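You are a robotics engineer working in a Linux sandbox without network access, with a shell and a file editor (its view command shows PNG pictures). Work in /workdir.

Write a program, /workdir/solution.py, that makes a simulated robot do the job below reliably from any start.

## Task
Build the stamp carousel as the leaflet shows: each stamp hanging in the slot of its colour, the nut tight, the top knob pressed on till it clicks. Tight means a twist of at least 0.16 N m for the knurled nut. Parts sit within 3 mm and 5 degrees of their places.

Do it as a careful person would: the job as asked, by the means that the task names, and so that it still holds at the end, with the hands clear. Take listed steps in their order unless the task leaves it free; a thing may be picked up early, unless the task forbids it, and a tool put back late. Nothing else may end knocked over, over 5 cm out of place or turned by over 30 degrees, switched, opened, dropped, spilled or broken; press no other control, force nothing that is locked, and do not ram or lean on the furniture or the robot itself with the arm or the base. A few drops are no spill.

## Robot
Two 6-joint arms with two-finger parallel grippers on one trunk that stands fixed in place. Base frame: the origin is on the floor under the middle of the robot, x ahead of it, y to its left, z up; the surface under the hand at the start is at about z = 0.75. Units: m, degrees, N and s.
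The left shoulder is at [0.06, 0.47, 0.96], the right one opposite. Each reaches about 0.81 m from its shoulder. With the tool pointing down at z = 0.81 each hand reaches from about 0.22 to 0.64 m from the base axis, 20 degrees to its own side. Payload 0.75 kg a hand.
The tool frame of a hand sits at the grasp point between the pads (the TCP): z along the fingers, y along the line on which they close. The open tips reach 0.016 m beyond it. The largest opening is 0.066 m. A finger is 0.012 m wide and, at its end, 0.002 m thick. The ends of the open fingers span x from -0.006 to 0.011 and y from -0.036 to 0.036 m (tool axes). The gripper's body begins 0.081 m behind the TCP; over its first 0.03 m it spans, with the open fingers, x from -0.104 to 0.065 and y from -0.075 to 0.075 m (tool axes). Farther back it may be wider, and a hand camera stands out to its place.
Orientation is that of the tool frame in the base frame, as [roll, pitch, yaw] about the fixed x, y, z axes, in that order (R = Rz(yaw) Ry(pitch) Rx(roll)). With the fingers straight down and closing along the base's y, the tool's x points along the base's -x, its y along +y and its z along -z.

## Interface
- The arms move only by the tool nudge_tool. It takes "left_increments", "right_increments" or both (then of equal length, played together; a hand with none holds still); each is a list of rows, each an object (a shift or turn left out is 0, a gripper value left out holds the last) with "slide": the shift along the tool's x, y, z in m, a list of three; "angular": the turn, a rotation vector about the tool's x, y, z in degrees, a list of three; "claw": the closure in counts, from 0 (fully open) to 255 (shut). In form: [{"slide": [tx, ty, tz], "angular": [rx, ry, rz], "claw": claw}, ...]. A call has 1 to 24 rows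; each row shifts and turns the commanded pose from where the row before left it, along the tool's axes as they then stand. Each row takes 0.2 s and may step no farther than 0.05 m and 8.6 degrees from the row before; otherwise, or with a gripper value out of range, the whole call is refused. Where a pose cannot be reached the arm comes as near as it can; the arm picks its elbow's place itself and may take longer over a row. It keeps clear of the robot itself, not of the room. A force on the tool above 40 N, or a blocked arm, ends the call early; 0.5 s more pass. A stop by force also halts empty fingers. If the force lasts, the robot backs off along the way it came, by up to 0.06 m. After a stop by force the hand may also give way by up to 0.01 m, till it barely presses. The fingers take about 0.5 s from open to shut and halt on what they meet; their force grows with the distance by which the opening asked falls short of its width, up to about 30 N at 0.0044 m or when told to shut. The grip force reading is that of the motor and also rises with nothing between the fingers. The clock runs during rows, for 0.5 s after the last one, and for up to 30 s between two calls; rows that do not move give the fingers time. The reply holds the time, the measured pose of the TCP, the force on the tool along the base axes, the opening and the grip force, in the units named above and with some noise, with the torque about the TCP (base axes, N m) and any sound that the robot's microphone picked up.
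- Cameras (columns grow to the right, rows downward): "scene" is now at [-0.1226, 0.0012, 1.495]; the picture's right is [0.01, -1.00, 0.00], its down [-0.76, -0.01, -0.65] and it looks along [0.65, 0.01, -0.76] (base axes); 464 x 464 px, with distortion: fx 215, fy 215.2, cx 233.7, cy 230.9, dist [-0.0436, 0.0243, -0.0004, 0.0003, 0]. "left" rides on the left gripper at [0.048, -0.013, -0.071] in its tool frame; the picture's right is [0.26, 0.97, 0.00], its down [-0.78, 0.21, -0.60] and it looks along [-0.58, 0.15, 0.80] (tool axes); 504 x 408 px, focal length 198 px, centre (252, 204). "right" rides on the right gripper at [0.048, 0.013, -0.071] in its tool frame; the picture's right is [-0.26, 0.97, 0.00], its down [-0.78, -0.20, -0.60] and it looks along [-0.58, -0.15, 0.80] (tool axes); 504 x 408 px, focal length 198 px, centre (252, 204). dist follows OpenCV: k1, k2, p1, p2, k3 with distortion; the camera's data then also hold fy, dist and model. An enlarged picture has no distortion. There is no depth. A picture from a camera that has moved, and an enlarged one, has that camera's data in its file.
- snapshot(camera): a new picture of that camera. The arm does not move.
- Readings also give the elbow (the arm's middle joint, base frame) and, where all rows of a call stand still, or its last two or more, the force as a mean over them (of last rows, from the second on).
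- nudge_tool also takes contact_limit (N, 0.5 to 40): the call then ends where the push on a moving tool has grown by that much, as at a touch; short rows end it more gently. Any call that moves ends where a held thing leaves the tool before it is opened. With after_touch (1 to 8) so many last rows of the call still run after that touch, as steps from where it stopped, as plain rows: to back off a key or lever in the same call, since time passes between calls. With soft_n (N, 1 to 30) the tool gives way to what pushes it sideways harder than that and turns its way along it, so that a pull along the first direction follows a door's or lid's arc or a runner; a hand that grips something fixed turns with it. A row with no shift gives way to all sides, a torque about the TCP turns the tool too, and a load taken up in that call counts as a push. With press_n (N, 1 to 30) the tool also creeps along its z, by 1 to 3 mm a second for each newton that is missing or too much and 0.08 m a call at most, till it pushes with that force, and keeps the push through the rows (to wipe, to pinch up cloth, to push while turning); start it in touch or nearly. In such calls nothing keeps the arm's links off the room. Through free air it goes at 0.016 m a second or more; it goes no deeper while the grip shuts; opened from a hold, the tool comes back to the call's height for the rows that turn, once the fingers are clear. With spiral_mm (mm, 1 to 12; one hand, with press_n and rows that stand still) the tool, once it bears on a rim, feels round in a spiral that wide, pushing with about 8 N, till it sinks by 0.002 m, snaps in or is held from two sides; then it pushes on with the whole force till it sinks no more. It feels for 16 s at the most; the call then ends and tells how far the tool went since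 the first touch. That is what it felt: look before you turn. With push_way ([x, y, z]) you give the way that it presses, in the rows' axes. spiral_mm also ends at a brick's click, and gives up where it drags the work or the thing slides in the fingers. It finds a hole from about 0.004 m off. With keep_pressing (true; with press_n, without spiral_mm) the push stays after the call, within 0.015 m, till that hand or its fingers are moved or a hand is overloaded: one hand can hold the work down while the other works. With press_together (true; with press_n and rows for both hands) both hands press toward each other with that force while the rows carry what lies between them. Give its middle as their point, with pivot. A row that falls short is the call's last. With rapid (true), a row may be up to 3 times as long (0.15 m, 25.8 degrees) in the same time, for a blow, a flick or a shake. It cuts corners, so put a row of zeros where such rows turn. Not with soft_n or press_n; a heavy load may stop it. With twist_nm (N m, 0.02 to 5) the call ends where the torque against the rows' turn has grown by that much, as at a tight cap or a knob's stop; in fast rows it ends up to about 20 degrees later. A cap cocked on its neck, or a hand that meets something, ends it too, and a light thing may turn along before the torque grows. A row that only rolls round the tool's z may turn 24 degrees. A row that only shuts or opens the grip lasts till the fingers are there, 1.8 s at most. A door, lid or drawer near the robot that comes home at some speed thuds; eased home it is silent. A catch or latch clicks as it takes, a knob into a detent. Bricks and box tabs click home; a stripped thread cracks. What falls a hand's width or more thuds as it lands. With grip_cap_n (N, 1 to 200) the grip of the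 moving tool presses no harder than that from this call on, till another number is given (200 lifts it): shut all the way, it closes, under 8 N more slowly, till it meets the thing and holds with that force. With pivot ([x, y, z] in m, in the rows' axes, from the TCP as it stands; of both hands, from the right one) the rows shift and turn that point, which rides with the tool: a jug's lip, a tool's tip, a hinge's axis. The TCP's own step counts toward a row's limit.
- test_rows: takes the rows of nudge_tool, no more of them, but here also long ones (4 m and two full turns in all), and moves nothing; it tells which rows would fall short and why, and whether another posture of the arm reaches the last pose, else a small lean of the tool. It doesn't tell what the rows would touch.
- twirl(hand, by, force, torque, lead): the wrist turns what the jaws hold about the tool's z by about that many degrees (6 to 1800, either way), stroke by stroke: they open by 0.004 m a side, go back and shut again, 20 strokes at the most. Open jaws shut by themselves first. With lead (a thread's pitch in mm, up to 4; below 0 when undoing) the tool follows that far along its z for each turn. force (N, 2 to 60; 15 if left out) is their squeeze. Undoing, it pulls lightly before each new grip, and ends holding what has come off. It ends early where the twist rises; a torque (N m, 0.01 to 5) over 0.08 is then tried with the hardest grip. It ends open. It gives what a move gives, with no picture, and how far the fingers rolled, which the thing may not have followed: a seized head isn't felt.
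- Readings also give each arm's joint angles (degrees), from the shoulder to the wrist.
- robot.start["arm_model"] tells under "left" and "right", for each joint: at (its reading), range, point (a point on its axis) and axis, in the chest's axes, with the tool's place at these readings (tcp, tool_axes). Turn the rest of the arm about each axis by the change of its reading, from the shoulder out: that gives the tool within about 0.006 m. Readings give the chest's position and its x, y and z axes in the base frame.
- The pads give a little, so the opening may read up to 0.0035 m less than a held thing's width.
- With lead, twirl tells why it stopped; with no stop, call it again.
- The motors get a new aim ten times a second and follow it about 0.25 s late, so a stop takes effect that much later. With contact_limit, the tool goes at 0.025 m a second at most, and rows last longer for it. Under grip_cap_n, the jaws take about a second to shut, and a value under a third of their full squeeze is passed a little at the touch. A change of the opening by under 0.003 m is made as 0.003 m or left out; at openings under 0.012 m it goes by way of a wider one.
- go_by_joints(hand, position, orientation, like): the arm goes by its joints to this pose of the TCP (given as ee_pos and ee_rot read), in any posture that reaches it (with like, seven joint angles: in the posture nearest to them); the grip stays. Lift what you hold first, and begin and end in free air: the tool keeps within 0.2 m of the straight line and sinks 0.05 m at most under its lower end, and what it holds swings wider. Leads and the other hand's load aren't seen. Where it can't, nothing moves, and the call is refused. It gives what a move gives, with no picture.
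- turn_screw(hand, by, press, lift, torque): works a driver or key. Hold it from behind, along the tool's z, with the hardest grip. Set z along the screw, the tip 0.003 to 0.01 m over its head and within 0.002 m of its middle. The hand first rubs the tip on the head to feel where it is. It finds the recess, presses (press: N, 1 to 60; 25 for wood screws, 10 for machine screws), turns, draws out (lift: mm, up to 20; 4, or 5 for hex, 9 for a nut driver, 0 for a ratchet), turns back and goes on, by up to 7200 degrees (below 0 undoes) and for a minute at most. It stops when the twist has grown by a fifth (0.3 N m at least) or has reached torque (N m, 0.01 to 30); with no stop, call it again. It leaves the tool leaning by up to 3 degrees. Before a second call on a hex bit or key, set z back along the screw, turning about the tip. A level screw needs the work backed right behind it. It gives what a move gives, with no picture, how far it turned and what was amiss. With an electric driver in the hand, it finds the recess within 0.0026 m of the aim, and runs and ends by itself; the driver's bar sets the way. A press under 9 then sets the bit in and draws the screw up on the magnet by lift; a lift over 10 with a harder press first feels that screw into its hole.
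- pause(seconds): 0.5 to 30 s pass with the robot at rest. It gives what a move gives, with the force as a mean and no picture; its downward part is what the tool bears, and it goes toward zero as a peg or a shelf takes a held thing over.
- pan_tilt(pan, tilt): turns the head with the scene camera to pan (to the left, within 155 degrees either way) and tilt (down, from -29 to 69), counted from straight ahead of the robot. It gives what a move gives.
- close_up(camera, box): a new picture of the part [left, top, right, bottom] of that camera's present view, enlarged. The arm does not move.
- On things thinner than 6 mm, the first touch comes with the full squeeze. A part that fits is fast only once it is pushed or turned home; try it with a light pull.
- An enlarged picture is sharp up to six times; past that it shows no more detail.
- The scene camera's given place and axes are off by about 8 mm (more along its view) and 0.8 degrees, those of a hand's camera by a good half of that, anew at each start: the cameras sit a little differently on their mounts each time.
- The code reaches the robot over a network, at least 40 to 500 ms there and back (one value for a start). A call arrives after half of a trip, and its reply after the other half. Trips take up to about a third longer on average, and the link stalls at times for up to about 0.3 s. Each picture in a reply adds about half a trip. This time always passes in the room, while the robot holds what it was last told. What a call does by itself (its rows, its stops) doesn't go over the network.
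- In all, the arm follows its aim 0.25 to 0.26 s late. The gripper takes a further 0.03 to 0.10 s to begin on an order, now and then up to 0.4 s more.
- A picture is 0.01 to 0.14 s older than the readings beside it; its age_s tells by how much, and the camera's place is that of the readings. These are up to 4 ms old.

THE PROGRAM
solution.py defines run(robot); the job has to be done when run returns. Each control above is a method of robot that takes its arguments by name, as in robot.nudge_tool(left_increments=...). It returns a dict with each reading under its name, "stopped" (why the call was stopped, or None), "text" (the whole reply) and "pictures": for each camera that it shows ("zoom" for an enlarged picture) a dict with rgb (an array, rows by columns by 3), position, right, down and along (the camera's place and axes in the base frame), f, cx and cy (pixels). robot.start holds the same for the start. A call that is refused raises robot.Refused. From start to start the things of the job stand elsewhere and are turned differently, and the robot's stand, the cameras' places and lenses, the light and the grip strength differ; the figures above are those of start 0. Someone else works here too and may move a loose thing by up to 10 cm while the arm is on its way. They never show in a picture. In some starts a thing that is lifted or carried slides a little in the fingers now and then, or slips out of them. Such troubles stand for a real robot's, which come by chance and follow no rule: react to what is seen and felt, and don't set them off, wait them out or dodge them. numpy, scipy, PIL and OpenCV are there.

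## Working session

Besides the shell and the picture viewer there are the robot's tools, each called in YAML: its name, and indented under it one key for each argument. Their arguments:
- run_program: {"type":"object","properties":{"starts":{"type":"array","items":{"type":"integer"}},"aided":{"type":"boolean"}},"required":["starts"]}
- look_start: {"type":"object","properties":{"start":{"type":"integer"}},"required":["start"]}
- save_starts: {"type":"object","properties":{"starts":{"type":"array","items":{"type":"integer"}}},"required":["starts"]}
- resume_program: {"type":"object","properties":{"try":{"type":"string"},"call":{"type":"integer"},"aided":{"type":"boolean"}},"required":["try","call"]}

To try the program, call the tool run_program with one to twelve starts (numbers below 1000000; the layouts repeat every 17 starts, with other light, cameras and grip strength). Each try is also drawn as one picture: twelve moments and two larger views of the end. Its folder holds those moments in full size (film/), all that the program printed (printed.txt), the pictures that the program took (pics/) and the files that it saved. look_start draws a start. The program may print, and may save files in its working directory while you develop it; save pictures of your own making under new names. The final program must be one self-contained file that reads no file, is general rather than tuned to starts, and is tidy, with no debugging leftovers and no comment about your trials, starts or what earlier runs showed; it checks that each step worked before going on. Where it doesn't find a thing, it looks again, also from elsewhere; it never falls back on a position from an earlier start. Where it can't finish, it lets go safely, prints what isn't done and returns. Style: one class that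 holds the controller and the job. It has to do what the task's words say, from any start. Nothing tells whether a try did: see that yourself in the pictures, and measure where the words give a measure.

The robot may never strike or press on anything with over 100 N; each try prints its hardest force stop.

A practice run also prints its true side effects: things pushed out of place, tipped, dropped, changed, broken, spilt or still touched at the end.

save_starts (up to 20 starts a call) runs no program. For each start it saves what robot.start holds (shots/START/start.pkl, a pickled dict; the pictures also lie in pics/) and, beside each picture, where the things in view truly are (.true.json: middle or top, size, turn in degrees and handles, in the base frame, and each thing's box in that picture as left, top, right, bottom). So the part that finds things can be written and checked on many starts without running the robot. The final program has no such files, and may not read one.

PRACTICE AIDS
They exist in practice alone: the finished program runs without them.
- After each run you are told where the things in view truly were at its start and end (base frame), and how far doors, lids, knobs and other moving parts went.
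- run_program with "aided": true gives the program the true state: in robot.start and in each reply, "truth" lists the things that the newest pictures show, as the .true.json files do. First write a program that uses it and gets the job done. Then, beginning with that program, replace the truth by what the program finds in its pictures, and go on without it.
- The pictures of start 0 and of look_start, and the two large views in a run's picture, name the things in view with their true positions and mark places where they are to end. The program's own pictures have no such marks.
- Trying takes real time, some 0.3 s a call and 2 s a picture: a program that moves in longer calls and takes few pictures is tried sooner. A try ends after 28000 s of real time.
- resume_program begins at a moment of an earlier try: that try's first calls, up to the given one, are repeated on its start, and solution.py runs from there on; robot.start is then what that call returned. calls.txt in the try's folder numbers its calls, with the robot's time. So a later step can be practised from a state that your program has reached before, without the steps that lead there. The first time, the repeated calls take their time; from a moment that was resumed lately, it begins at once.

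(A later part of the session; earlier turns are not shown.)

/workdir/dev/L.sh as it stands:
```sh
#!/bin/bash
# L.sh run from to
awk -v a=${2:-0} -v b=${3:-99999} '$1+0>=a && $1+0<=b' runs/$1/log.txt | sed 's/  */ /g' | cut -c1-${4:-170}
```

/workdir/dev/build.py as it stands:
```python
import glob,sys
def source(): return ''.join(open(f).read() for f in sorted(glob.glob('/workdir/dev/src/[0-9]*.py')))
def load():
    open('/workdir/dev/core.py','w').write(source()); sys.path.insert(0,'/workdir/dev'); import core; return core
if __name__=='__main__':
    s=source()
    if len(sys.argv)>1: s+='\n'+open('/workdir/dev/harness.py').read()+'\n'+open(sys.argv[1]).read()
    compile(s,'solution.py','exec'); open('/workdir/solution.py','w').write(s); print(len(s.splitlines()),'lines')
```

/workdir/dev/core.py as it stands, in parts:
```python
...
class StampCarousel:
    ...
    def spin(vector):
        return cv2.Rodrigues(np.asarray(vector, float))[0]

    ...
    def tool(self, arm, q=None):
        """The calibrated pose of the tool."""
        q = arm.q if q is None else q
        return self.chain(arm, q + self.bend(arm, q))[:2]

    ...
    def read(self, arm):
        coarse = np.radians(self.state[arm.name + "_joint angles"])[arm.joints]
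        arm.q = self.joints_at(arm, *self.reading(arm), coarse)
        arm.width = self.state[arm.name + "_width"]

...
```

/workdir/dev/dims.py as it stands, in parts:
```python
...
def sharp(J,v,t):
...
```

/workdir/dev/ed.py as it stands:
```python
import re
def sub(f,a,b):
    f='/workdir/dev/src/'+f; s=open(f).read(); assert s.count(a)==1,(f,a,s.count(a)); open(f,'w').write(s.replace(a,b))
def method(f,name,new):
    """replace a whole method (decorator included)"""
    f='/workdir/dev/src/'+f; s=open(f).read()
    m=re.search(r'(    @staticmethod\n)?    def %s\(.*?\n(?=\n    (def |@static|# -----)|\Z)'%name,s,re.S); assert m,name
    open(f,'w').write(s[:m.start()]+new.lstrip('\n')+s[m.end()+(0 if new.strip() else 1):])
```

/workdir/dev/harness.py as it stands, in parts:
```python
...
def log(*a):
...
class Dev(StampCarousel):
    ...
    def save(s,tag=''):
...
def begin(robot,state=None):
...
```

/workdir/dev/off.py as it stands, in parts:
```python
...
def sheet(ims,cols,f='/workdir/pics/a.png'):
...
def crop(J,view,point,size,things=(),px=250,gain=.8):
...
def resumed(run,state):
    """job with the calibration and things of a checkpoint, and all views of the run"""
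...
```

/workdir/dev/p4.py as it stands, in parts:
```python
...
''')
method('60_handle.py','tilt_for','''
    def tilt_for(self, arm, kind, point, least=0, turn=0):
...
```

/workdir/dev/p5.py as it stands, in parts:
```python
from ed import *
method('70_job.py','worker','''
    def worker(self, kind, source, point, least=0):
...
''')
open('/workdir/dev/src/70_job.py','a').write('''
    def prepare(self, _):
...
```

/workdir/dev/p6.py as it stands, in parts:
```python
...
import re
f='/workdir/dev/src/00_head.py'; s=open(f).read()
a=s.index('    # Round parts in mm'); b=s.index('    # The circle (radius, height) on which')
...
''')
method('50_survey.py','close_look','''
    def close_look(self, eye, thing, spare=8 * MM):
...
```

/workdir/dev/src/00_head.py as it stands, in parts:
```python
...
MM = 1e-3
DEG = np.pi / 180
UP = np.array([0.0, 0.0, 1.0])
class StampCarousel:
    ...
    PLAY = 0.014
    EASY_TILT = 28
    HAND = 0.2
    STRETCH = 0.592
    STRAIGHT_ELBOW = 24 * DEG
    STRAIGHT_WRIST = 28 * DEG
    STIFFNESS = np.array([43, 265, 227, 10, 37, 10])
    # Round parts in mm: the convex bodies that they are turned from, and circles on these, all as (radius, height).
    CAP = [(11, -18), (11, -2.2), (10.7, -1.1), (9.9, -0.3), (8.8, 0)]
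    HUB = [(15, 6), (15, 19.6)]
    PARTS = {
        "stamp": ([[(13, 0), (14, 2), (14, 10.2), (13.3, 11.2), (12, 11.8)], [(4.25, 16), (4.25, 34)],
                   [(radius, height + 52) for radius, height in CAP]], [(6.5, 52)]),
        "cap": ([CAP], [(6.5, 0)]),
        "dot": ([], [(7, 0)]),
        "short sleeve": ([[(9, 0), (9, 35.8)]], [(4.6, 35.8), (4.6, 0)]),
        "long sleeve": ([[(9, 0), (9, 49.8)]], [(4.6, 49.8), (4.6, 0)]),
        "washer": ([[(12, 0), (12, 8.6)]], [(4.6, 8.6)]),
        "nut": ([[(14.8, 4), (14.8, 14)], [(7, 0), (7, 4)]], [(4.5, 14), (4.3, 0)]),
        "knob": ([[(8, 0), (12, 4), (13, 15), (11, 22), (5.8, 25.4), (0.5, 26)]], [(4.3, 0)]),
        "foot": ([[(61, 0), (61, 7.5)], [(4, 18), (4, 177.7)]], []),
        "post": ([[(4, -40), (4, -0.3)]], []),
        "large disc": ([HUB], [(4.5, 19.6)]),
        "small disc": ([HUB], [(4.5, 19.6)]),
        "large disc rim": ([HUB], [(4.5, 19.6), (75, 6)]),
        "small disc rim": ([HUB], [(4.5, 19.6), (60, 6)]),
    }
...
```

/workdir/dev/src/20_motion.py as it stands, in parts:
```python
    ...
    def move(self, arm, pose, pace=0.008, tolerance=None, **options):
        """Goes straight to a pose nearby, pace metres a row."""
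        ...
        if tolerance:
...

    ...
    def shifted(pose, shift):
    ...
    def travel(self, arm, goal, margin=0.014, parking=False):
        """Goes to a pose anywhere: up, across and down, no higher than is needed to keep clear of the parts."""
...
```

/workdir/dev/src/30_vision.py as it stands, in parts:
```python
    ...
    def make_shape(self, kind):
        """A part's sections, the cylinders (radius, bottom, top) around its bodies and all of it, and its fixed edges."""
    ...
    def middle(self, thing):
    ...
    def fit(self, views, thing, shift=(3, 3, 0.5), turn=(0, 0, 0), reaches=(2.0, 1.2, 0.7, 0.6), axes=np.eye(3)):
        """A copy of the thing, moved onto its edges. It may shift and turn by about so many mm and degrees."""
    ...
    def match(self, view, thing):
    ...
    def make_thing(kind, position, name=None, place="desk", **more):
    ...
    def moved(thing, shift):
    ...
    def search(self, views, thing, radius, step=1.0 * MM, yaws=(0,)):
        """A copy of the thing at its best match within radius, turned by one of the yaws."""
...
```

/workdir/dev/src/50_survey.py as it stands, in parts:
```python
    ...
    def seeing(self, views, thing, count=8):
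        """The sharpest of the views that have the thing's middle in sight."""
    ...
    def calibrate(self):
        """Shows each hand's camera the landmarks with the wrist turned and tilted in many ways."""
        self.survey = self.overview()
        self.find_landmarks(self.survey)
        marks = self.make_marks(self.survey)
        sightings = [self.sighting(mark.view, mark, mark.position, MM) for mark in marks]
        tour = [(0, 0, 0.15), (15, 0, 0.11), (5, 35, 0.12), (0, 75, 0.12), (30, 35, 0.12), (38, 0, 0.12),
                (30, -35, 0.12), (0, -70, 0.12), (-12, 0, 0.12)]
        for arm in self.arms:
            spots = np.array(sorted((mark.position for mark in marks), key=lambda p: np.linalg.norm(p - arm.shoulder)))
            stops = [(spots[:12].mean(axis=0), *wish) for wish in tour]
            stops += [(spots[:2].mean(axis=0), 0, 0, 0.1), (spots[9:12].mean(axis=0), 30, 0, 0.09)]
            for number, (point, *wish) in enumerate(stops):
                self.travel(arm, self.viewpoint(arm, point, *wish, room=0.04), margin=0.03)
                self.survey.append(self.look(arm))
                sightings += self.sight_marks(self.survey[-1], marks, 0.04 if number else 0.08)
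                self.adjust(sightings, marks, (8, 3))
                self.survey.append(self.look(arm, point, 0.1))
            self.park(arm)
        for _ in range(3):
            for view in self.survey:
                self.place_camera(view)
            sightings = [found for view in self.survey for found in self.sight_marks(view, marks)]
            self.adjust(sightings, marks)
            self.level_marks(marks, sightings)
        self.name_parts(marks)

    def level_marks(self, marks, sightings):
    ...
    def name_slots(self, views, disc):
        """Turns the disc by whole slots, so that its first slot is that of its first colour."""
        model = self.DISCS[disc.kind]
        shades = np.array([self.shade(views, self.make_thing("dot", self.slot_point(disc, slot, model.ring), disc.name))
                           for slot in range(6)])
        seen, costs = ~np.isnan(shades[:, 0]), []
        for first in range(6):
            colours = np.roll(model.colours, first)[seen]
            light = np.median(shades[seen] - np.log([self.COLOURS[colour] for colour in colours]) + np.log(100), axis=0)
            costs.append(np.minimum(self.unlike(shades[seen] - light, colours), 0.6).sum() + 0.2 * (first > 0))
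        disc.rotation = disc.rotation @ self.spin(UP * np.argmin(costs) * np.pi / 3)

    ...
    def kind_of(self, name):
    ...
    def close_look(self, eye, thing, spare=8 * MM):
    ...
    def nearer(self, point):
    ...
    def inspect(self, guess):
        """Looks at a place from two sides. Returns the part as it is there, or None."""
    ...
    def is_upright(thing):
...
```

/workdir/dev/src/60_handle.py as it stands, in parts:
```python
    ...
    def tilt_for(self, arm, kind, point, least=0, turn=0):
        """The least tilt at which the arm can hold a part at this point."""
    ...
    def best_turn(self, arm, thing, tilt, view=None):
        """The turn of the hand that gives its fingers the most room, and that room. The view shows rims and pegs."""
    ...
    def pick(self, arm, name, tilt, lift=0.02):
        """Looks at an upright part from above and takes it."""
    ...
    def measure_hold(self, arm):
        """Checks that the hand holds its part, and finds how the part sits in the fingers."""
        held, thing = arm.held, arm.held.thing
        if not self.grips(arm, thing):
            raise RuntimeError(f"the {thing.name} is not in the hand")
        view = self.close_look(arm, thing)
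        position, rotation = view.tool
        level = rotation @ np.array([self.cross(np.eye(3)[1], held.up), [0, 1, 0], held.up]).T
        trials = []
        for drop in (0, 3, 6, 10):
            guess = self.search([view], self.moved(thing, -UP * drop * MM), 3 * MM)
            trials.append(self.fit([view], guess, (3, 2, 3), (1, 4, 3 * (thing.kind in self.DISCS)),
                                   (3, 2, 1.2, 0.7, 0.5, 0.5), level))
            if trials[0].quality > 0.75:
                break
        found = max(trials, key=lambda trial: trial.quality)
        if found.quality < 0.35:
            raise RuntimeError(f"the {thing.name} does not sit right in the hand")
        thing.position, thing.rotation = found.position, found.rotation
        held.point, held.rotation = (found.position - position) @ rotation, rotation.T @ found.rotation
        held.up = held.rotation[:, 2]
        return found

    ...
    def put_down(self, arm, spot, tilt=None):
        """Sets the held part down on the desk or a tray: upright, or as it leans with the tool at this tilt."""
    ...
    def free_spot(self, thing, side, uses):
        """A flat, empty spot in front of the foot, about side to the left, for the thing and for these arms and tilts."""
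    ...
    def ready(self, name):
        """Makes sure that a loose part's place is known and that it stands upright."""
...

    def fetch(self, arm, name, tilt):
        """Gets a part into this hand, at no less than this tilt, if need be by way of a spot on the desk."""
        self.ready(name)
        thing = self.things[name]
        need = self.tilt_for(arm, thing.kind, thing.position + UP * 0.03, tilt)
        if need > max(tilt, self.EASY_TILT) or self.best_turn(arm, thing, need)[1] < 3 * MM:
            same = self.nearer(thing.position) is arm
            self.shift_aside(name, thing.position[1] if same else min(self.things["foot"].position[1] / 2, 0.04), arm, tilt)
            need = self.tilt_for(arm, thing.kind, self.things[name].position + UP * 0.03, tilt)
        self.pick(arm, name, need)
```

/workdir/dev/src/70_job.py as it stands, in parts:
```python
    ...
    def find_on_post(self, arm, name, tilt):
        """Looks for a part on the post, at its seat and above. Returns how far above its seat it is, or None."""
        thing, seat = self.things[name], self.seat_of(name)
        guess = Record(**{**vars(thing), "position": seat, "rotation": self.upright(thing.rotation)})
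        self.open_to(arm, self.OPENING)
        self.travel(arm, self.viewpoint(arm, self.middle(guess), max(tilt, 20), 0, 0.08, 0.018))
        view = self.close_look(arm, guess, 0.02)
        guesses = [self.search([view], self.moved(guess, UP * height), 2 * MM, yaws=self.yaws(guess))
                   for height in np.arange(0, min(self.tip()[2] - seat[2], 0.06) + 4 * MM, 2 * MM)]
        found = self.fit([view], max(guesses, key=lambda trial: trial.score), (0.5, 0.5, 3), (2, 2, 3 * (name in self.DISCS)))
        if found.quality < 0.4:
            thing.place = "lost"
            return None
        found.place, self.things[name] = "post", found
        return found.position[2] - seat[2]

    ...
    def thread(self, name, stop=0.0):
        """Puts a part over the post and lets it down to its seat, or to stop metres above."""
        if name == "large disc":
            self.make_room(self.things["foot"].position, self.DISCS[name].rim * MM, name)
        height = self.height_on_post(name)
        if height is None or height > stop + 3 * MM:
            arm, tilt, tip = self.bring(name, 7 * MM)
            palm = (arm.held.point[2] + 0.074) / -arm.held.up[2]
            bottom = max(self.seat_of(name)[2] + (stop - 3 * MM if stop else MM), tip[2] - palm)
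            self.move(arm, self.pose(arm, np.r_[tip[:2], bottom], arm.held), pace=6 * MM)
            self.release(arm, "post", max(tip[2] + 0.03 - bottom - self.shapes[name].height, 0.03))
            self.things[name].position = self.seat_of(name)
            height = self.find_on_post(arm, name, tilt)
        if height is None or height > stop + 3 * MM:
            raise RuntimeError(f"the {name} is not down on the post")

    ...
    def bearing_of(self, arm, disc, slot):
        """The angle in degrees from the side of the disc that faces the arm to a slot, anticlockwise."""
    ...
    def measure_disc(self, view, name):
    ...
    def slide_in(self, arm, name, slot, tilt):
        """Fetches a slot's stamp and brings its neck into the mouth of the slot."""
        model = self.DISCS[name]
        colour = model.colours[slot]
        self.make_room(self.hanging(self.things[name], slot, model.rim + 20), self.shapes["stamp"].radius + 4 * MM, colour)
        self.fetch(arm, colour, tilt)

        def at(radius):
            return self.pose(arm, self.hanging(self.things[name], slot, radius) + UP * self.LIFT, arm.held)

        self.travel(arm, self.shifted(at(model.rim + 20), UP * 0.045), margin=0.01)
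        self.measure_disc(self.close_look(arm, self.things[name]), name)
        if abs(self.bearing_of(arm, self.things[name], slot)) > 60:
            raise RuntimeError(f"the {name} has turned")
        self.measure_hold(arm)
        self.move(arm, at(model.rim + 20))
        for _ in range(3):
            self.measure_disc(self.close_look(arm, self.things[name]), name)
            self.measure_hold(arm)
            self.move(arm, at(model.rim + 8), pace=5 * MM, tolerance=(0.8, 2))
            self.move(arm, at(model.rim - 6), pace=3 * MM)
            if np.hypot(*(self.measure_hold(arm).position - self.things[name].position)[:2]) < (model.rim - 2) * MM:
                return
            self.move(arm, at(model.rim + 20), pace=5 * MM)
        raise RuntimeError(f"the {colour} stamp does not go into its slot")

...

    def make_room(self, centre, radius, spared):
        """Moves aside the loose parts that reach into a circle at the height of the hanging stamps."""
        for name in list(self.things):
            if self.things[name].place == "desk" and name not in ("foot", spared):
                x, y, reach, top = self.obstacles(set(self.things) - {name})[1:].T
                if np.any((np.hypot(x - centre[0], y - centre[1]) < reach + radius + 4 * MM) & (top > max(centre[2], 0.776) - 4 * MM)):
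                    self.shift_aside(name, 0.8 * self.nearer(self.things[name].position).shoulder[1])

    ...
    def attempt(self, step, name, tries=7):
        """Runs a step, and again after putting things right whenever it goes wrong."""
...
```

```bash
cd /workdir; cat > dev/t27.py <<'E'
from off import *
from dims import sharp
import re
C=StampCarousel; items=[]
def holds(run,state,kind):
    J,V,T=resumed(run,state); D={v.n:v for v in V}; out=[]
    for l in open(run+'/log.txt'):
        m=re.match(r'(\d+) hold (\w+) ([\w ]+) q(\S+) w\S+ \[(.*?)\]',l)
        if m and J.kind_of(m[3])==kind and int(m[1]) in D:
            v=D[int(m[1])]; v.things=[]; p,R=v.tool; t=J.make_thing(kind,p+R@np.array(m[5].split(),float)*MM)
            out.append([J,[v],t,(3,3,3),(4,4,0)])
    return J,V,out
def refine(items,kind,make,x0,steps=(.6,.3,.3,.15,.1)):
    x=np.array(x0,float)
    def setx(x):
        make(x)
        for J in {id(i[0]):i[0] for i in items}.values(): J.shapes[kind]=J.make_shape(kind)
    def score(x): setx(x); return np.mean([sharp(J,v,t) for J,W,t,*_ in items for v in W])
    for st in steps:
        for rep in range(2):
            setx(x)
            for it in items: it[2]=it[0].fit(it[1],it[2],it[3],it[4],(1.5,1,.7,.5))
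            for k in range(len(x)):
                c=[x+np.eye(len(x))[k]*st*d for d in(0,-1,1,-2,2)]; x=max(c,key=score)
        print(kind,x,'%.3f'%score(x),[round(float(i[2].quality),2) for i in items])
    return x
def show(items,size):
    ims=[]
    for J,W,t,*_ in items:
        im=crop(J,W[0],J.middle(t),size,[t],620,.7); g=(im==(0,255,0)).all(2); im[cv2.dilate(g.astype('u1'),np.ones((2,2)))>0]=(0,255,0); ims.append(im[:,100:520])
    sheet(ims,4)
if __name__=='__main__':
    for run,st in(('runs/026_start27',183),('runs/026_start33',int(sorted(glob.glob('runs/026_start33/state*'))[2][-8:-4]))):
        J,V,H=holds(run,st,'stamp')
        for h in H:
            if abs(((h[2].position-h[1][0].tool[0])@h[1][0].tool[1])[2]/MM-58)<2: h[2].position=h[1][0].tool[0]+h[1][0].tool[1]@np.array([23,0,52.5])*MM
        items+=H; S=[v for v in V if v.n<110]
        for t in [t for t in J.things.values() if t.kind=='stamp'][:12]:
            W=J.seeing(S,t,4)
            if np.linalg.norm(W[3].position-t.position)/W[3].f<.0007: items.append([J,W,t,(2,2,.1),(0,0,0)])
    print(len(items))
    def make(x): C.PARTS['stamp']=([[(x[0],0),(x[1],2),(x[1],x[2]),(x[1]-.35*x[3],x[2]+.65*x[4]),(x[1]-x[3],x[2]+x[4])],[(x[5],16),(x[5],x[6])],[(x[7],x[6]),(x[7],x[8]-x[9]),(x[7]-.134*x[9],x[8]-.5*x[9]),(x[7]-.5*x[9],x[8]-.134*x[9]),(x[7]-x[9],x[8])]],[(x[10],x[11])])
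    x=refine(items,'stamp',make,[13,14,10.2,2,1.6,4.25,34,11,52,2.2,6.5,52])
    show(items[:8],.036)
    for J,W,t,*_ in items[:9]: print(W[0].n,(t.position-W[0].tool[0])@W[0].tool[1]/MM,np.degrees(t.rotation[:2,2]))
E
time OMP_NUM_THREADS=1 python3 dev/t27.py
```

```text
25
stamp [12.4  14.   10.2   1.4   1.6   1.85 34.   11.   52.    2.2   5.3  52.  ] 1.768 [0.72, 0.73, 0.75, 0.64, 0.65, 0.88, 0.88, 0.74, 0.74, 0.89, 0.83, 0.86, 0.87, 0.88, 0.87, 0.82, 0.92, -0.04, 0.89, 0.91, 0.88, 0.83, 0.9, 0.84, 0.79]
stamp [12.4  14.   10.2   1.4   1.6   1.25 34.3  11.   52.    2.2   5.3  52.  ] 1.802 [0.74, 0.72, 0.81, 0.66, 0.65, 0.88, 0.9, 0.76, 0.78, 0.9, 0.87, 0.87, 0.87, 0.9, 0.88, 0.83, 0.92, -0.0, 0.89, 0.91, 0.89, 0.84, 0.9, 0.85, 0.81]
stamp [12.4  14.   10.2   1.4   1.6   1.25 34.3  11.   52.    2.2   5.3  52.  ] 1.807 [0.74, 0.72, 0.81, 0.65, 0.65, 0.88, 0.9, 0.76, 0.78, 0.89, 0.87, 0.87, 0.87, 0.9, 0.88, 0.83, 0.92, 0.04, 0.89, 0.91, 0.89, 0.84, 0.9, 0.85, 0.81]
stamp [12.7  14.   10.35  1.25  1.45  1.4  34.3  11.   52.    2.2   5.3  52.  ] 1.812 [0.75, 0.75, 0.8, 0.67, 0.64, 0.88, 0.9, 0.78, 0.75, 0.9, 0.87, 0.88, 0.87, 0.91, 0.88, 0.84, 0.92, 0.09, 0.89, 0.91, 0.88, 0.84, 0.91, 0.85, 0.82]
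stamp [12.6  14.   10.45  1.15  1.45  1.4  34.3  11.   52.    2.1   5.3  52.  ] 1.818 [0.76, 0.74, 0.8, 0.66, 0.67, 0.88, 0.9, 0.79, 0.78, 0.9, 0.87, 0.87, 0.88, 0.9, 0.88, 0.83, 0.92, 0.14, 0.89, 0.91, 0.88, 0.84, 0.91, 0.85, 0.82]
198 [22.52  0.36 52.82] [ 0.78 -0.87]
201 [22.46  0.28 53.06] [ 1.08 -0.34]
204 [22.57  0.31 52.73] [ 0.54 -0.52]
207 [22.37  0.25 52.95] [-0.05 -0.45]
224 [26.48  1.81 52.07] [4.01 1.37]
245 [-0.93  0.4  49.34] [-0.97 -0.21]
248 [-0.87  0.39 49.18] [ 0.16 -0.17]
263 [22.25  0.88 53.47] [ 1.34 -0.95]
266 [22.25  0.83 53.49] [ 0.28 -0.88]
real	0m42.599s
user	0m42.359s
sys	0m0.196s
```

View /workdir/pics/a.png

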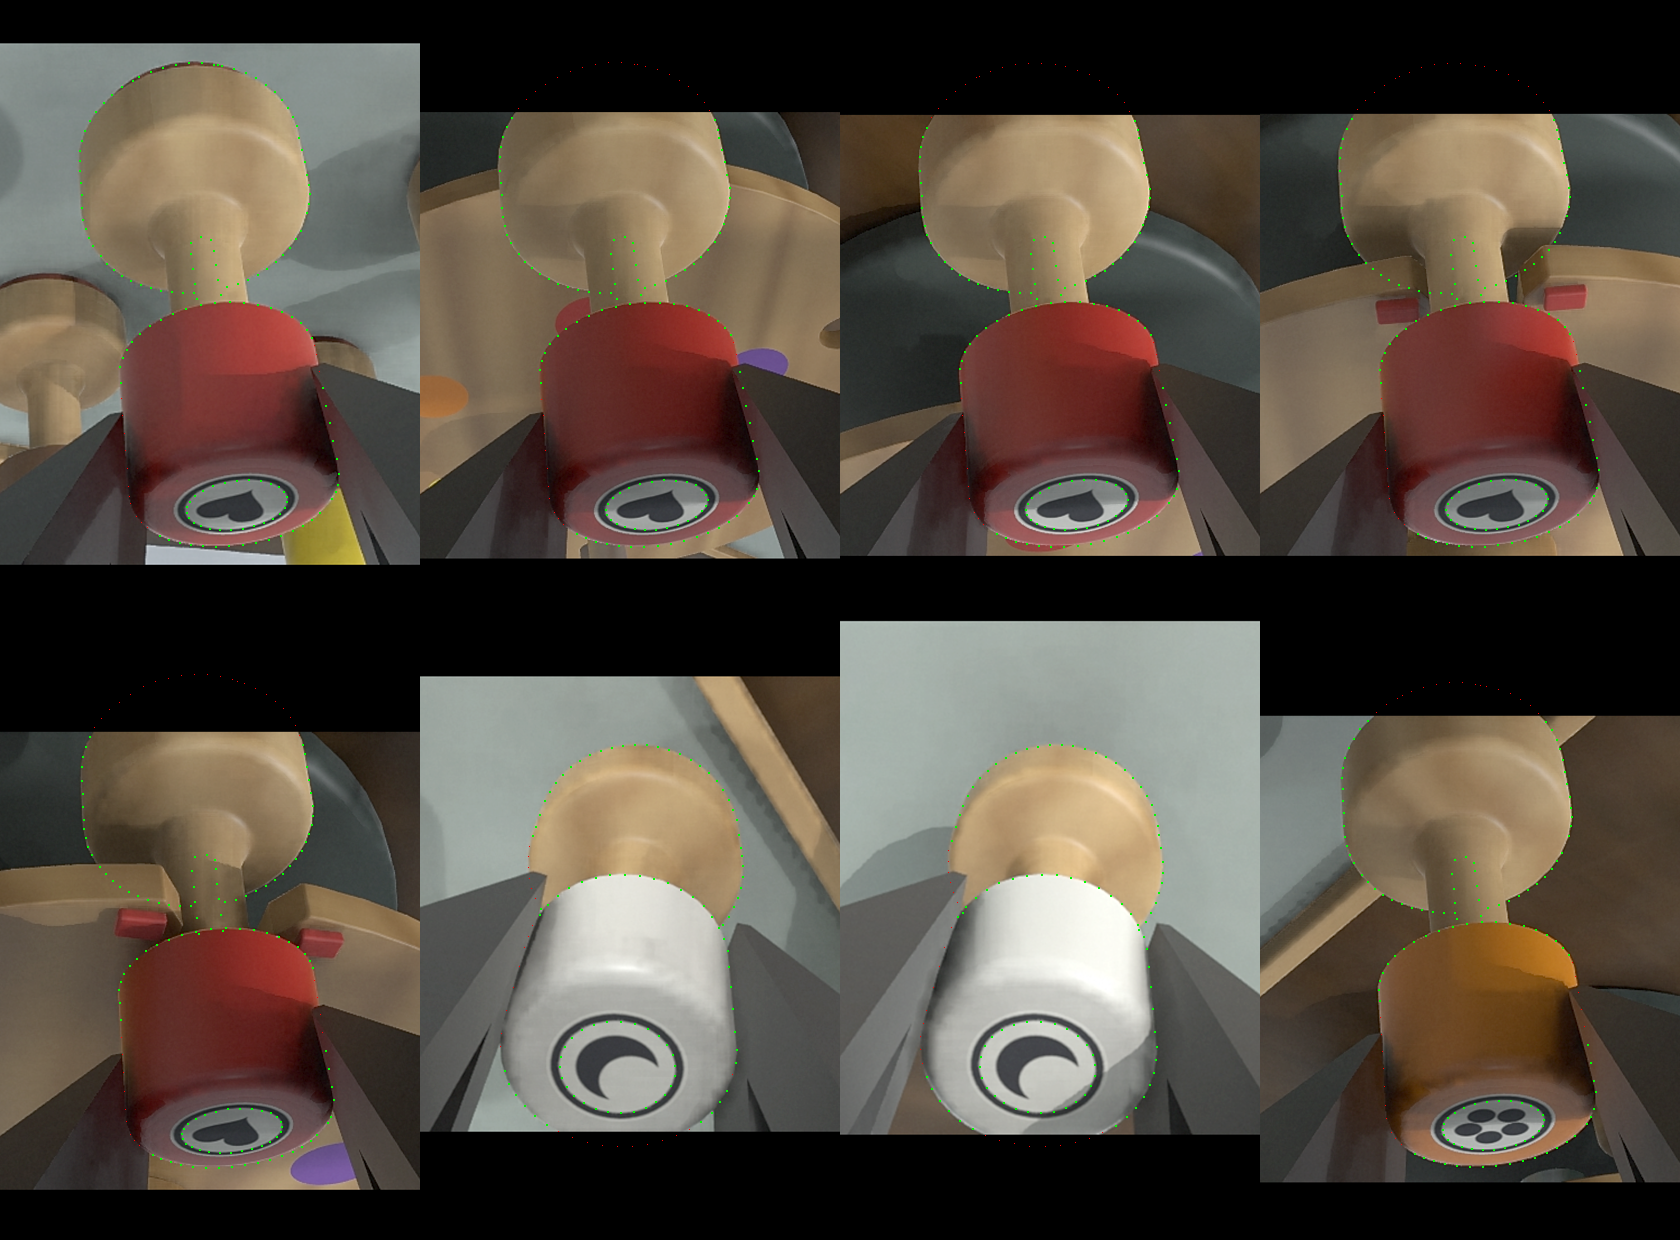

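```bash
cd /workdir; cat > dev/p7.py <<'E'
from ed import *
sub('00_head.py','[(11, -18), (11, -2.2), (10.7, -1.1), (9.9, -0.3), (8.8, 0)]','[(11, -17.8), (11, -2.1), (10.7, -1.05), (9.95, -0.3), (8.9, 0)]')
sub('00_head.py','[[(13, 0), (14, 2), (14, 10.2), (13.3, 11.2), (12, 11.8)], [(4.25, 16), (4.25, 34)],','[[(12.6, 0), (14, 2), (14, 10.4), (13.6, 11.4), (12.8, 11.9)], [(4.25, 16), (4.25, 34)],')
sub('00_head.py','CAP]], [(6.5, 52)])','CAP]], [(5.3, 52)])')
E
cd dev; python3 p7.py; cd ..; cat > dev/t28.py <<'E'
from t27 import *
R={}
for run in sorted(glob.glob('runs/022*')+glob.glob('runs/026*')):
    st=int(sorted(glob.glob(run+'/state*'))[1 if '022' in run else 0][-8:-4]); R[run]=resumed(run,st)
allitems=[]
for kind,make,x0 in(
 ('short sleeve',lambda x:C.PARTS.update({'short sleeve':([[(x[0],0),(x[0],x[1])]],[(x[2],x[3]),(x[2],0)])}),[9,35.8,4.6,35.8]),
 ('long sleeve',lambda x:C.PARTS.update({'long sleeve':([[(x[0],0),(x[0],x[1])]],[(x[2],x[3]),(x[2],0)])}),[9,49.8,4.6,49.8]),
 ('washer',lambda x:C.PARTS.update({'washer':([[(x[0],0),(x[0],x[1])]],[(x[2],x[3])])}),[12,8.6,4.6,8.6]),
 ('nut',lambda x:C.PARTS.update({'nut':([[(x[0],x[4]),(x[0],x[1])],[(7,0),(7,x[4])]],[(x[2],x[3]),(4.3,0)])}),[14.8,14,4.5,14,4]),
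 ):
    items=[]
    for run,(J,V,T) in R.items():
        t=J.things[kind]
        if t.place=='desk' and J.is_upright(t):
            t.position[2]=min((.75,.755),key=lambda z:abs(z-t.position[2])); W=J.seeing([v for v in V if v.n<106],t,2); items.append([J,W,t,(2,2,.3),(0,0,0)])
    refine(items,kind,make,x0,(.3,.15,.1)); allitems+=items[:2]
show(allitems,.028)
E
time OMP_NUM_THREADS=1 python3 dev/t28.py
```

```text
short sleeve [ 9.  35.8  4.6 35.8] 1.964 [0.86, 0.9, 0.91, 0.81, 0.89, 0.85, 0.87, 0.89]
short sleeve [ 9.   36.1   4.6  35.95] 2.020 [0.85, 0.9, 0.93, 0.81, 0.89, 0.85, 0.87, 0.9]
short sleeve [ 9.   36.1   4.6  36.15] 2.086 [0.85, 0.9, 0.92, 0.81, 0.89, 0.83, 0.87, 0.89]
long sleeve [ 9.  49.8  4.6 49.8] 1.938 [0.69, 0.88, 0.95, 0.75, 0.73, 0.92, 0.76, 0.65]
long sleeve [ 9.  49.8  4.6 49.8] 1.961 [0.68, 0.88, 0.95, 0.75, 0.72, 0.92, 0.76, 0.66]
long sleeve [ 9.  49.8  4.6 49.8] 1.967 [0.67, 0.88, 0.95, 0.75, 0.72, 0.92, 0.76, 0.66]
washer [12.   8.6  4.6  8.6] 2.506 [0.85, 0.99, 0.92, 0.98, 0.99, 0.87, 0.99, 0.95]
washer [12.   8.6  4.6  8.6] 2.532 [0.85, 0.99, 0.92, 0.98, 0.99, 0.87, 0.99, 0.95]
washer [12.   8.6  4.5  8.6] 2.564 [0.85, 0.99, 0.92, 0.99, 0.99, 0.87, 0.99, 0.95]
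nut [14.8 14.   4.5 13.7  4.6] 1.476 [0.91, 0.78, 0.89, 0.84]
nut [14.8  14.    4.5  13.7   4.75] 1.496 [0.91, 0.79, 0.89, 0.83]
nut [14.7  14.    4.5  13.7   4.35] 1.531 [0.91, 0.82, 0.9, 0.85]
real	0m11.145s
user	0m10.419s
sys	0m0.665s
```

View /workdir/pics/a.png

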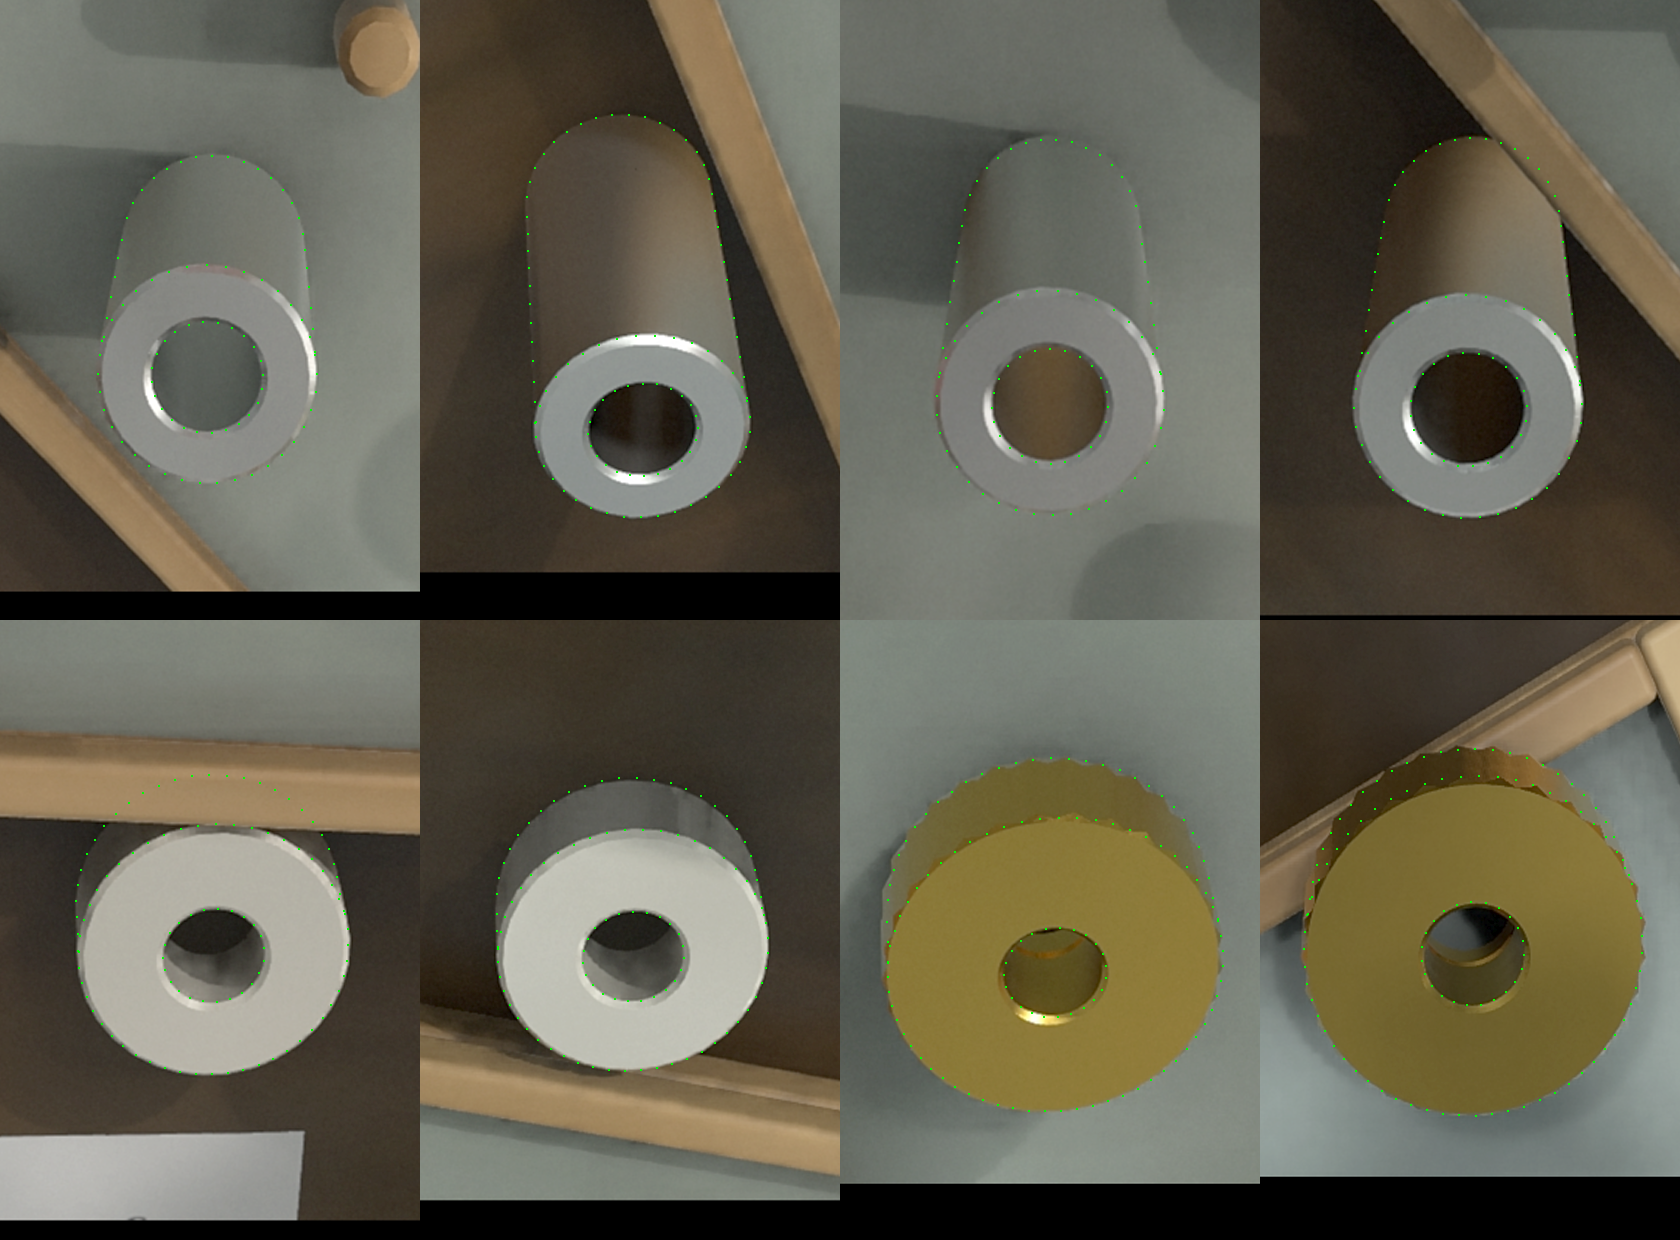

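```bash
cd /workdir; cat > dev/p8.py <<'E'
from ed import *
sub('00_head.py','[[(9, 0), (9, 35.8)]], [(4.6, 35.8), (4.6, 0)]','[[(9, 0), (9, 36)]], [(4.6, 36), (4.6, 0)]')
sub('00_head.py','[[(9, 0), (9, 49.8)]], [(4.6, 49.8), (4.6, 0)]','[[(9, 0), (9, 50)]], [(4.6, 50), (4.6, 0)]')
sub('00_head.py','[(4.5, 14), (4.3, 0)]','[(4.5, 13.8), (4.3, 0)]')
sub('50_survey.py','''        for first in range(6):
            colours = np.roll''','''        if seen.sum() < 3:
            return
        for first in range(6):
            colours = np.roll''')
sub('70_job.py','''        self.travel(arm, self.shifted(at(model.rim + 20), UP * 0.045), margin=0.01)
        self.measure_disc(self.close_look(arm, self.things[name]), name)
        if abs(self.bearing_of(arm, self.things[name], slot)) > 60:
            raise RuntimeError(f"the {name} has turned")
        self.measure_hold(arm)
        self.move(arm, at(model.rim + 20))
        for _ in range(3):
            self.measure_disc(self.close_look(arm, self.things[name]), name)
            self.measure_hold(arm)
''','''        for _ in range(3):
            self.travel(arm, self.shifted(at(model.rim + 20), UP * 0.045), margin=0.01)
            self.measure_disc(self.close_look(arm, self.things[name]), name)
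            if abs(self.bearing_of(arm, self.things[name], slot)) > 60:
                raise RuntimeError(f"the {name} has turned")
            self.measure_hold(arm)
            self.move(arm, at(model.rim + 20))
''')
sub('70_job.py','''self.shapes["stamp"].radius + 4 * MM, colour)''','''self.shapes["stamp"].radius + 2 * MM, colour, arm)''')
sub('70_job.py','''self.DISCS[name].rim * MM, name)''','''self.DISCS[name].rim * MM, name, self.right)''')
sub('70_job.py','def make_room(self, centre, radius, spared):','def make_room(self, centre, radius, spared, taker):')
sub('70_job.py','''self.shift_aside(name, 0.8 * self.nearer(self.things[name].position).shoulder[1])''','''self.shift_aside(name, taker, 8)''')
s=open('/workdir/dev/src/70_job.py').read().replace('height > stop + 3 * MM','height > stop + 6 * MM').replace('(0.5, 0.5, 3)','(1, 1, 3)'); open('/workdir/dev/src/70_job.py','w').write(s)
method('60_handle.py','shift_aside','''
    def easy_tilt(self, arm, thing, least):
        """The tilt, no less than least, at which this arm can well take a thing from where it stands, or None."""
        tilt = self.tilt_for(arm, thing.kind, thing.position + UP * 0.03, least)
        return tilt if tilt <= max(least, self.EASY_TILT) and self.best_turn(arm, thing, tilt)[1] > 3 * MM else None

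    def shift_aside(self, name, taker, tilt):
        """Moves a part to a free spot, where the taker can get it at this tilt."""
        self.ready(name)
        thing = self.things[name]
        giver = self.nearer(thing.position) if self.easy_tilt(taker, thing, 0) is None else taker
        carry = self.tilt_for(giver, thing.kind, thing.position + UP * 0.03)
        side = 0.5 * taker.shoulder[1] if giver is taker else min(self.things["foot"].position[1] / 2, 0.04)
        spot = self.free_spot(thing, side, [(giver, carry), (taker, tilt)])
        self.pick(giver, name, self.tilt_for(giver, thing.kind, spot + UP * 0.03, carry))
        self.put_down(giver, spot[:2])
''')
method('60_handle.py','fetch','''
    def fetch(self, arm, name, tilt):
        """Gets a part into this hand, at no less than this tilt, if need be by way of a spot on the desk."""
        self.ready(name)
        if self.easy_tilt(arm, self.things[name], tilt) is None:
            self.shift_aside(name, arm, tilt)
        self.pick(arm, name, self.tilt_for(arm, self.kind_of(name), self.things[name].position + UP * 0.03, tilt))
''')
sub('60_handle.py','''        for drop in (0, 3, 6, 10):
            guess = self.search([view], self.moved(thing, -UP * drop * MM), 3 * MM)
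''','''        for drop, lean in ((0, 0), (3, 0), (6, 0), (10, 0), (0, 10), (0, -10), (5, 10), (5, -10)):
            guess, top = self.moved(thing, -UP * drop * MM), 2 * (self.middle(thing) - thing.position)
            swing = self.spin(level[:, 1] * lean * DEG)
            guess.position, guess.rotation = guess.position + top - swing @ top, swing @ guess.rotation
            guess = self.search([view], guess, 3 * MM if trials else MM)
''')
sub('60_handle.py','''            if trials[0].quality > 0.75:
                break
        found = max(trials, key=lambda trial: trial.quality)
''','''            if trials[0].quality > 0.8:
                break
        found = max(trials, key=lambda trial: trial.quality + 0.04 * (trial is trials[0]))
''')
E
cd dev; python3 p8.py; cd ..; cat > dev/e10.py <<'E'
def run(robot):
    J=begin(robot,'/workdir/runs/021_start33/state_0450.pkl'); J.heard=''; J.stock=np.array([.35,-.15,.755])
    log({n:(t.place,t.position/MM) for n,t in J.things.items()})
    J.things['knob']=J.inspect(J.things['knob'])
    J.attempt(J.press_on,'knob',1)
    J.save('end')
E
python3 dev/build.py dev/e10.py
```

```text
1922 lines
```

resume_program:
  try: "021_start33"
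  call: 450

```text
start 33: the program crashed; ended at 974 s after 6 calls; force stops 0; side effects: none; picture: runs/027_start33/film.png
truly, at the start (base frame, m): carousel foot middle [0.418, 0.103, 0.839], turned 128.0 degrees; short sleeve middle [0.47, -0.123, 0.768], turned 30.0 degrees; large slotted disc middle [0.386, 0.449, 0.764], turned -88.0 degrees; knob stamp middle [0.355, -0.213, 0.781], turned -90.0 degrees; knob stamp middle [0.297, -0.045, 0.781], turned -53.0 degrees; knob stamp middle [0.395, -0.149, 0.781], turned -91.0 degrees; knob stamp middle [0.237, -0.003, 0.776], turned -112.0 degrees; knob stamp middle [0.297, -0.213, 0.781], turned 58.0 degrees; knob stamp middle [0.413, -0.045, 0.781], turned 95.0 degrees; long sleeve middle [0.32, -0.263, 0.78], turned 146.0 degrees; small slotted disc middle [0.392, 0.282, 0.764], turned -88.0 degrees; knob stamp middle [0.297, -0.157, 0.781], turned -90.0 degrees; knob stamp middle [0.413, -0.101, 0.781], turned -53.0 degrees; knob stamp middle [0.355, -0.045, 0.781], turned -16.0 degrees; knob stamp middle [0.413, -0.213, 0.781], turned 21.0 degrees; knob stamp middle [0.357, -0.314, 0.781], turned -82.0 degrees
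truly, at the end (base frame, m): carousel foot middle [0.417, 0.105, 0.839], turned 110.0 degrees; large slotted disc middle [0.417, 0.105, 0.814], turned -146.0 degrees; knob stamp middle [0.355, -0.211, 0.781], turned -91.0 degrees; knob stamp middle [0.298, -0.043, 0.781], turned -53.0 degrees; knob stamp middle [0.395, -0.148, 0.781], turned -92.0 degrees; knob stamp middle [0.237, -0.003, 0.776], turned -112.0 degrees; knob stamp middle [0.297, -0.211, 0.781], turned 57.0 degrees; knob stamp middle [0.414, -0.044, 0.781], turned 95.0 degrees; small slotted disc middle [0.417, 0.105, 0.884], turned -121.0 degrees; knob stamp middle [0.297, -0.155, 0.781], turned -91.0 degrees; knob stamp middle [0.413, -0.1, 0.781], turned -53.0 degrees; knob stamp middle [0.356, -0.043, 0.781], turned -16.0 degrees; knob stamp middle [0.413, -0.212, 0.781], turned 21.0 degrees; knob stamp middle [0.355, -0.312, 0.781], turned -87.0 degrees; knob stamp middle [0.297, -0.099, 0.781], turned 95.0 degrees; thrust collar middle [0.417, 0.105, 0.898], turned -149.0 degrees
Traceback (most recent call last):
  File "solution.py", line 1921, in run
    J.attempt(J.press_on,'knob',1)
    ~~~~~~~~~^^^^^^^^^^^^^^^^^^^^^
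  File "solution.py", line 1898, in _attempt
    return StampCarousel.attempt(s,step,name,*a)
           ~~~~~~~~~~~~~~~~~~~~~^^^^^^^^^^^^^^^^
  File "solution.py", line 1783, in attempt
    return step(name)
  File "solution.py", line 1610, in press_on
    arm, tilt, point = self.bring(name, 4 * MM)
                       ~~~~~~~~~~^^^^^^^^^^^^^^
  File "solution.py", line 1536, in bring
    self.ready(name)
    ~~~~~~~~~~^^^^^^
  File "solution.py", line 1420, in ready
    if self.things[name].place == "lost":
       ^^^^^^^^^^^^^^^^^^^^^^^
AttributeError: 'NoneType' object has no attribute 'place'
```

```bash
cd /workdir; dev/L.sh 027_start33 0 999 900 | head -5; sed -i "s/J.things\['knob'\]=J.inspect(J.things\['knob'\])/J.things['knob'].place='lost'/" dev/e10.py; python3 dev/build.py dev/e10.py
```

```text
450 {'large disc': ('post', array([417.9, 105.8, 804. ])), 'small disc': ('post', array([417.9, 105.8, 874. ])), 'foot': ('desk', array([417.9, 105.8, 750.2])), 'orange': ('desk', array([296.5, -42.3, 754.9])), 'black': ('desk', array([296.7, -98.4, 754.8])), 'blue': ('desk', array([ 296.8, -210.3, 754.8])), 'pink': ('desk', array([ 296.7, -154.4, 754.9])), 'white': ('desk', array([354.6, -42.3, 755.1])), 'red': ('desk', array([ 354.7, -210.3, 755. ])), 'purple': ('desk', array([412.6, -42. , 755.2])), 'yellow': ('desk', array([ 394.7, -146.3, 755.2])), 'teal': ('desk', array([412.6, -98.1, 755.2])), 'brown': ('desk', array([ 413. , -210.2, 755.2])), 'gray': ('desk', array([ 357.4, -311.7, 754.4])), 'green': ('desk', array([236.5, -0.8, 749.9])), 'long sleeve': ('post', array([417.9, 105.8, 824. ])), 'short sleeve': ('post', array([417.9, 105.8, 758.2])), 'washer': ('post', array([417.9,
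456 inspect knob [225.8 16.9 768. ] NONE
456 SAVE before press_on knob t=973 cpu=2
1922 lines
```

resume_program:
  try: "021_start33"
  call: 450

```text
start 33: the program crashed; ended at 1029 s after 28 calls; force stops 0; side effects: none; picture: runs/028_start33/film.png
truly, at the start (base frame, m): carousel foot middle [0.418, 0.103, 0.839], turned 128.0 degrees; short sleeve middle [0.47, -0.123, 0.768], turned 30.0 degrees; large slotted disc middle [0.386, 0.449, 0.764], turned -88.0 degrees; knob stamp middle [0.355, -0.213, 0.781], turned -90.0 degrees; knob stamp middle [0.297, -0.045, 0.781], turned -53.0 degrees; knob stamp middle [0.395, -0.149, 0.781], turned -91.0 degrees; knob stamp middle [0.237, -0.003, 0.776], turned -112.0 degrees; knob stamp middle [0.297, -0.213, 0.781], turned 58.0 degrees; knob stamp middle [0.413, -0.045, 0.781], turned 95.0 degrees; long sleeve middle [0.32, -0.263, 0.78], turned 146.0 degrees; small slotted disc middle [0.392, 0.282, 0.764], turned -88.0 degrees; knob stamp middle [0.297, -0.157, 0.781], turned -90.0 degrees; knob stamp middle [0.413, -0.101, 0.781], turned -53.0 degrees; knob stamp middle [0.355, -0.045, 0.781], turned -16.0 degrees; knob stamp middle [0.413, -0.213, 0.781], turned 21.0 degrees; knob stamp middle [0.357, -0.314, 0.781], turned -82.0 degrees
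truly, at the end (base frame, m): carousel foot middle [0.417, 0.105, 0.839], turned 110.0 degrees; large slotted disc middle [0.417, 0.105, 0.814], turned -146.0 degrees; knob stamp middle [0.355, -0.211, 0.781], turned -91.0 degrees; knob stamp middle [0.298, -0.043, 0.781], turned -53.0 degrees; knob stamp middle [0.395, -0.148, 0.781], turned -92.0 degrees; knob stamp middle [0.237, -0.003, 0.776], turned -112.0 degrees; knob stamp middle [0.297, -0.211, 0.781], turned 57.0 degrees; knob stamp middle [0.414, -0.044, 0.781], turned 95.0 degrees; long sleeve middle [0.417, 0.105, 0.849], turned 174.0 degrees; small slotted disc middle [0.417, 0.105, 0.884], turned -121.0 degrees; knob stamp middle [0.297, -0.155, 0.781], turned -91.0 degrees; knob stamp middle [0.413, -0.1, 0.781], turned -53.0 degrees; knob stamp middle [0.356, -0.043, 0.781], turned -16.0 degrees; knob stamp middle [0.413, -0.212, 0.781], turned 21.0 degrees; knob stamp middle [0.355, -0.312, 0.781], turned -87.0 degrees; knob stamp middle [0.297, -0.099, 0.781], turned 95.0 degrees
Traceback (most recent call last):
  File "solution.py", line 1921, in run
    J.attempt(J.press_on,'knob',1)
    ~~~~~~~~~^^^^^^^^^^^^^^^^^^^^^
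  File "solution.py", line 1898, in _attempt
    return StampCarousel.attempt(s,step,name,*a)
           ~~~~~~~~~~~~~~~~~~~~~^^^^^^^^^^^^^^^^
  File "solution.py", line 1783, in attempt
    return step(name)
  File "solution.py", line 1610, in press_on
    arm, tilt, point = self.bring(name, 4 * MM)
                       ~~~~~~~~~~^^^^^^^^^^^^^^
  File "solution.py", line 1536, in bring
    self.ready(name)
    ~~~~~~~~~~^^^^^^
  File "solution.py", line 1424, in ready
    self.stand_up(name)
    ~~~~~~~~~~~~~^^^^^^
  File "solution.py", line 1890, in f
    r=getattr(StampCarousel,name)(s,*a,**k); t=fmt(r)
  File "solution.py", line 1407, in stand_up
    spot = self.free_spot(thing, 0.85 * arm.shoulder[1], [(arm, int(ending))] + [(arm, -35 if skew > 0 else 45)] * lays)
                                                                                ~~~~~~~~~~~~~~~~~~~~~~~~~~~~~~~~~^~~~~~
TypeError: can't multiply sequence by non-int of type 'numpy.bool'
```

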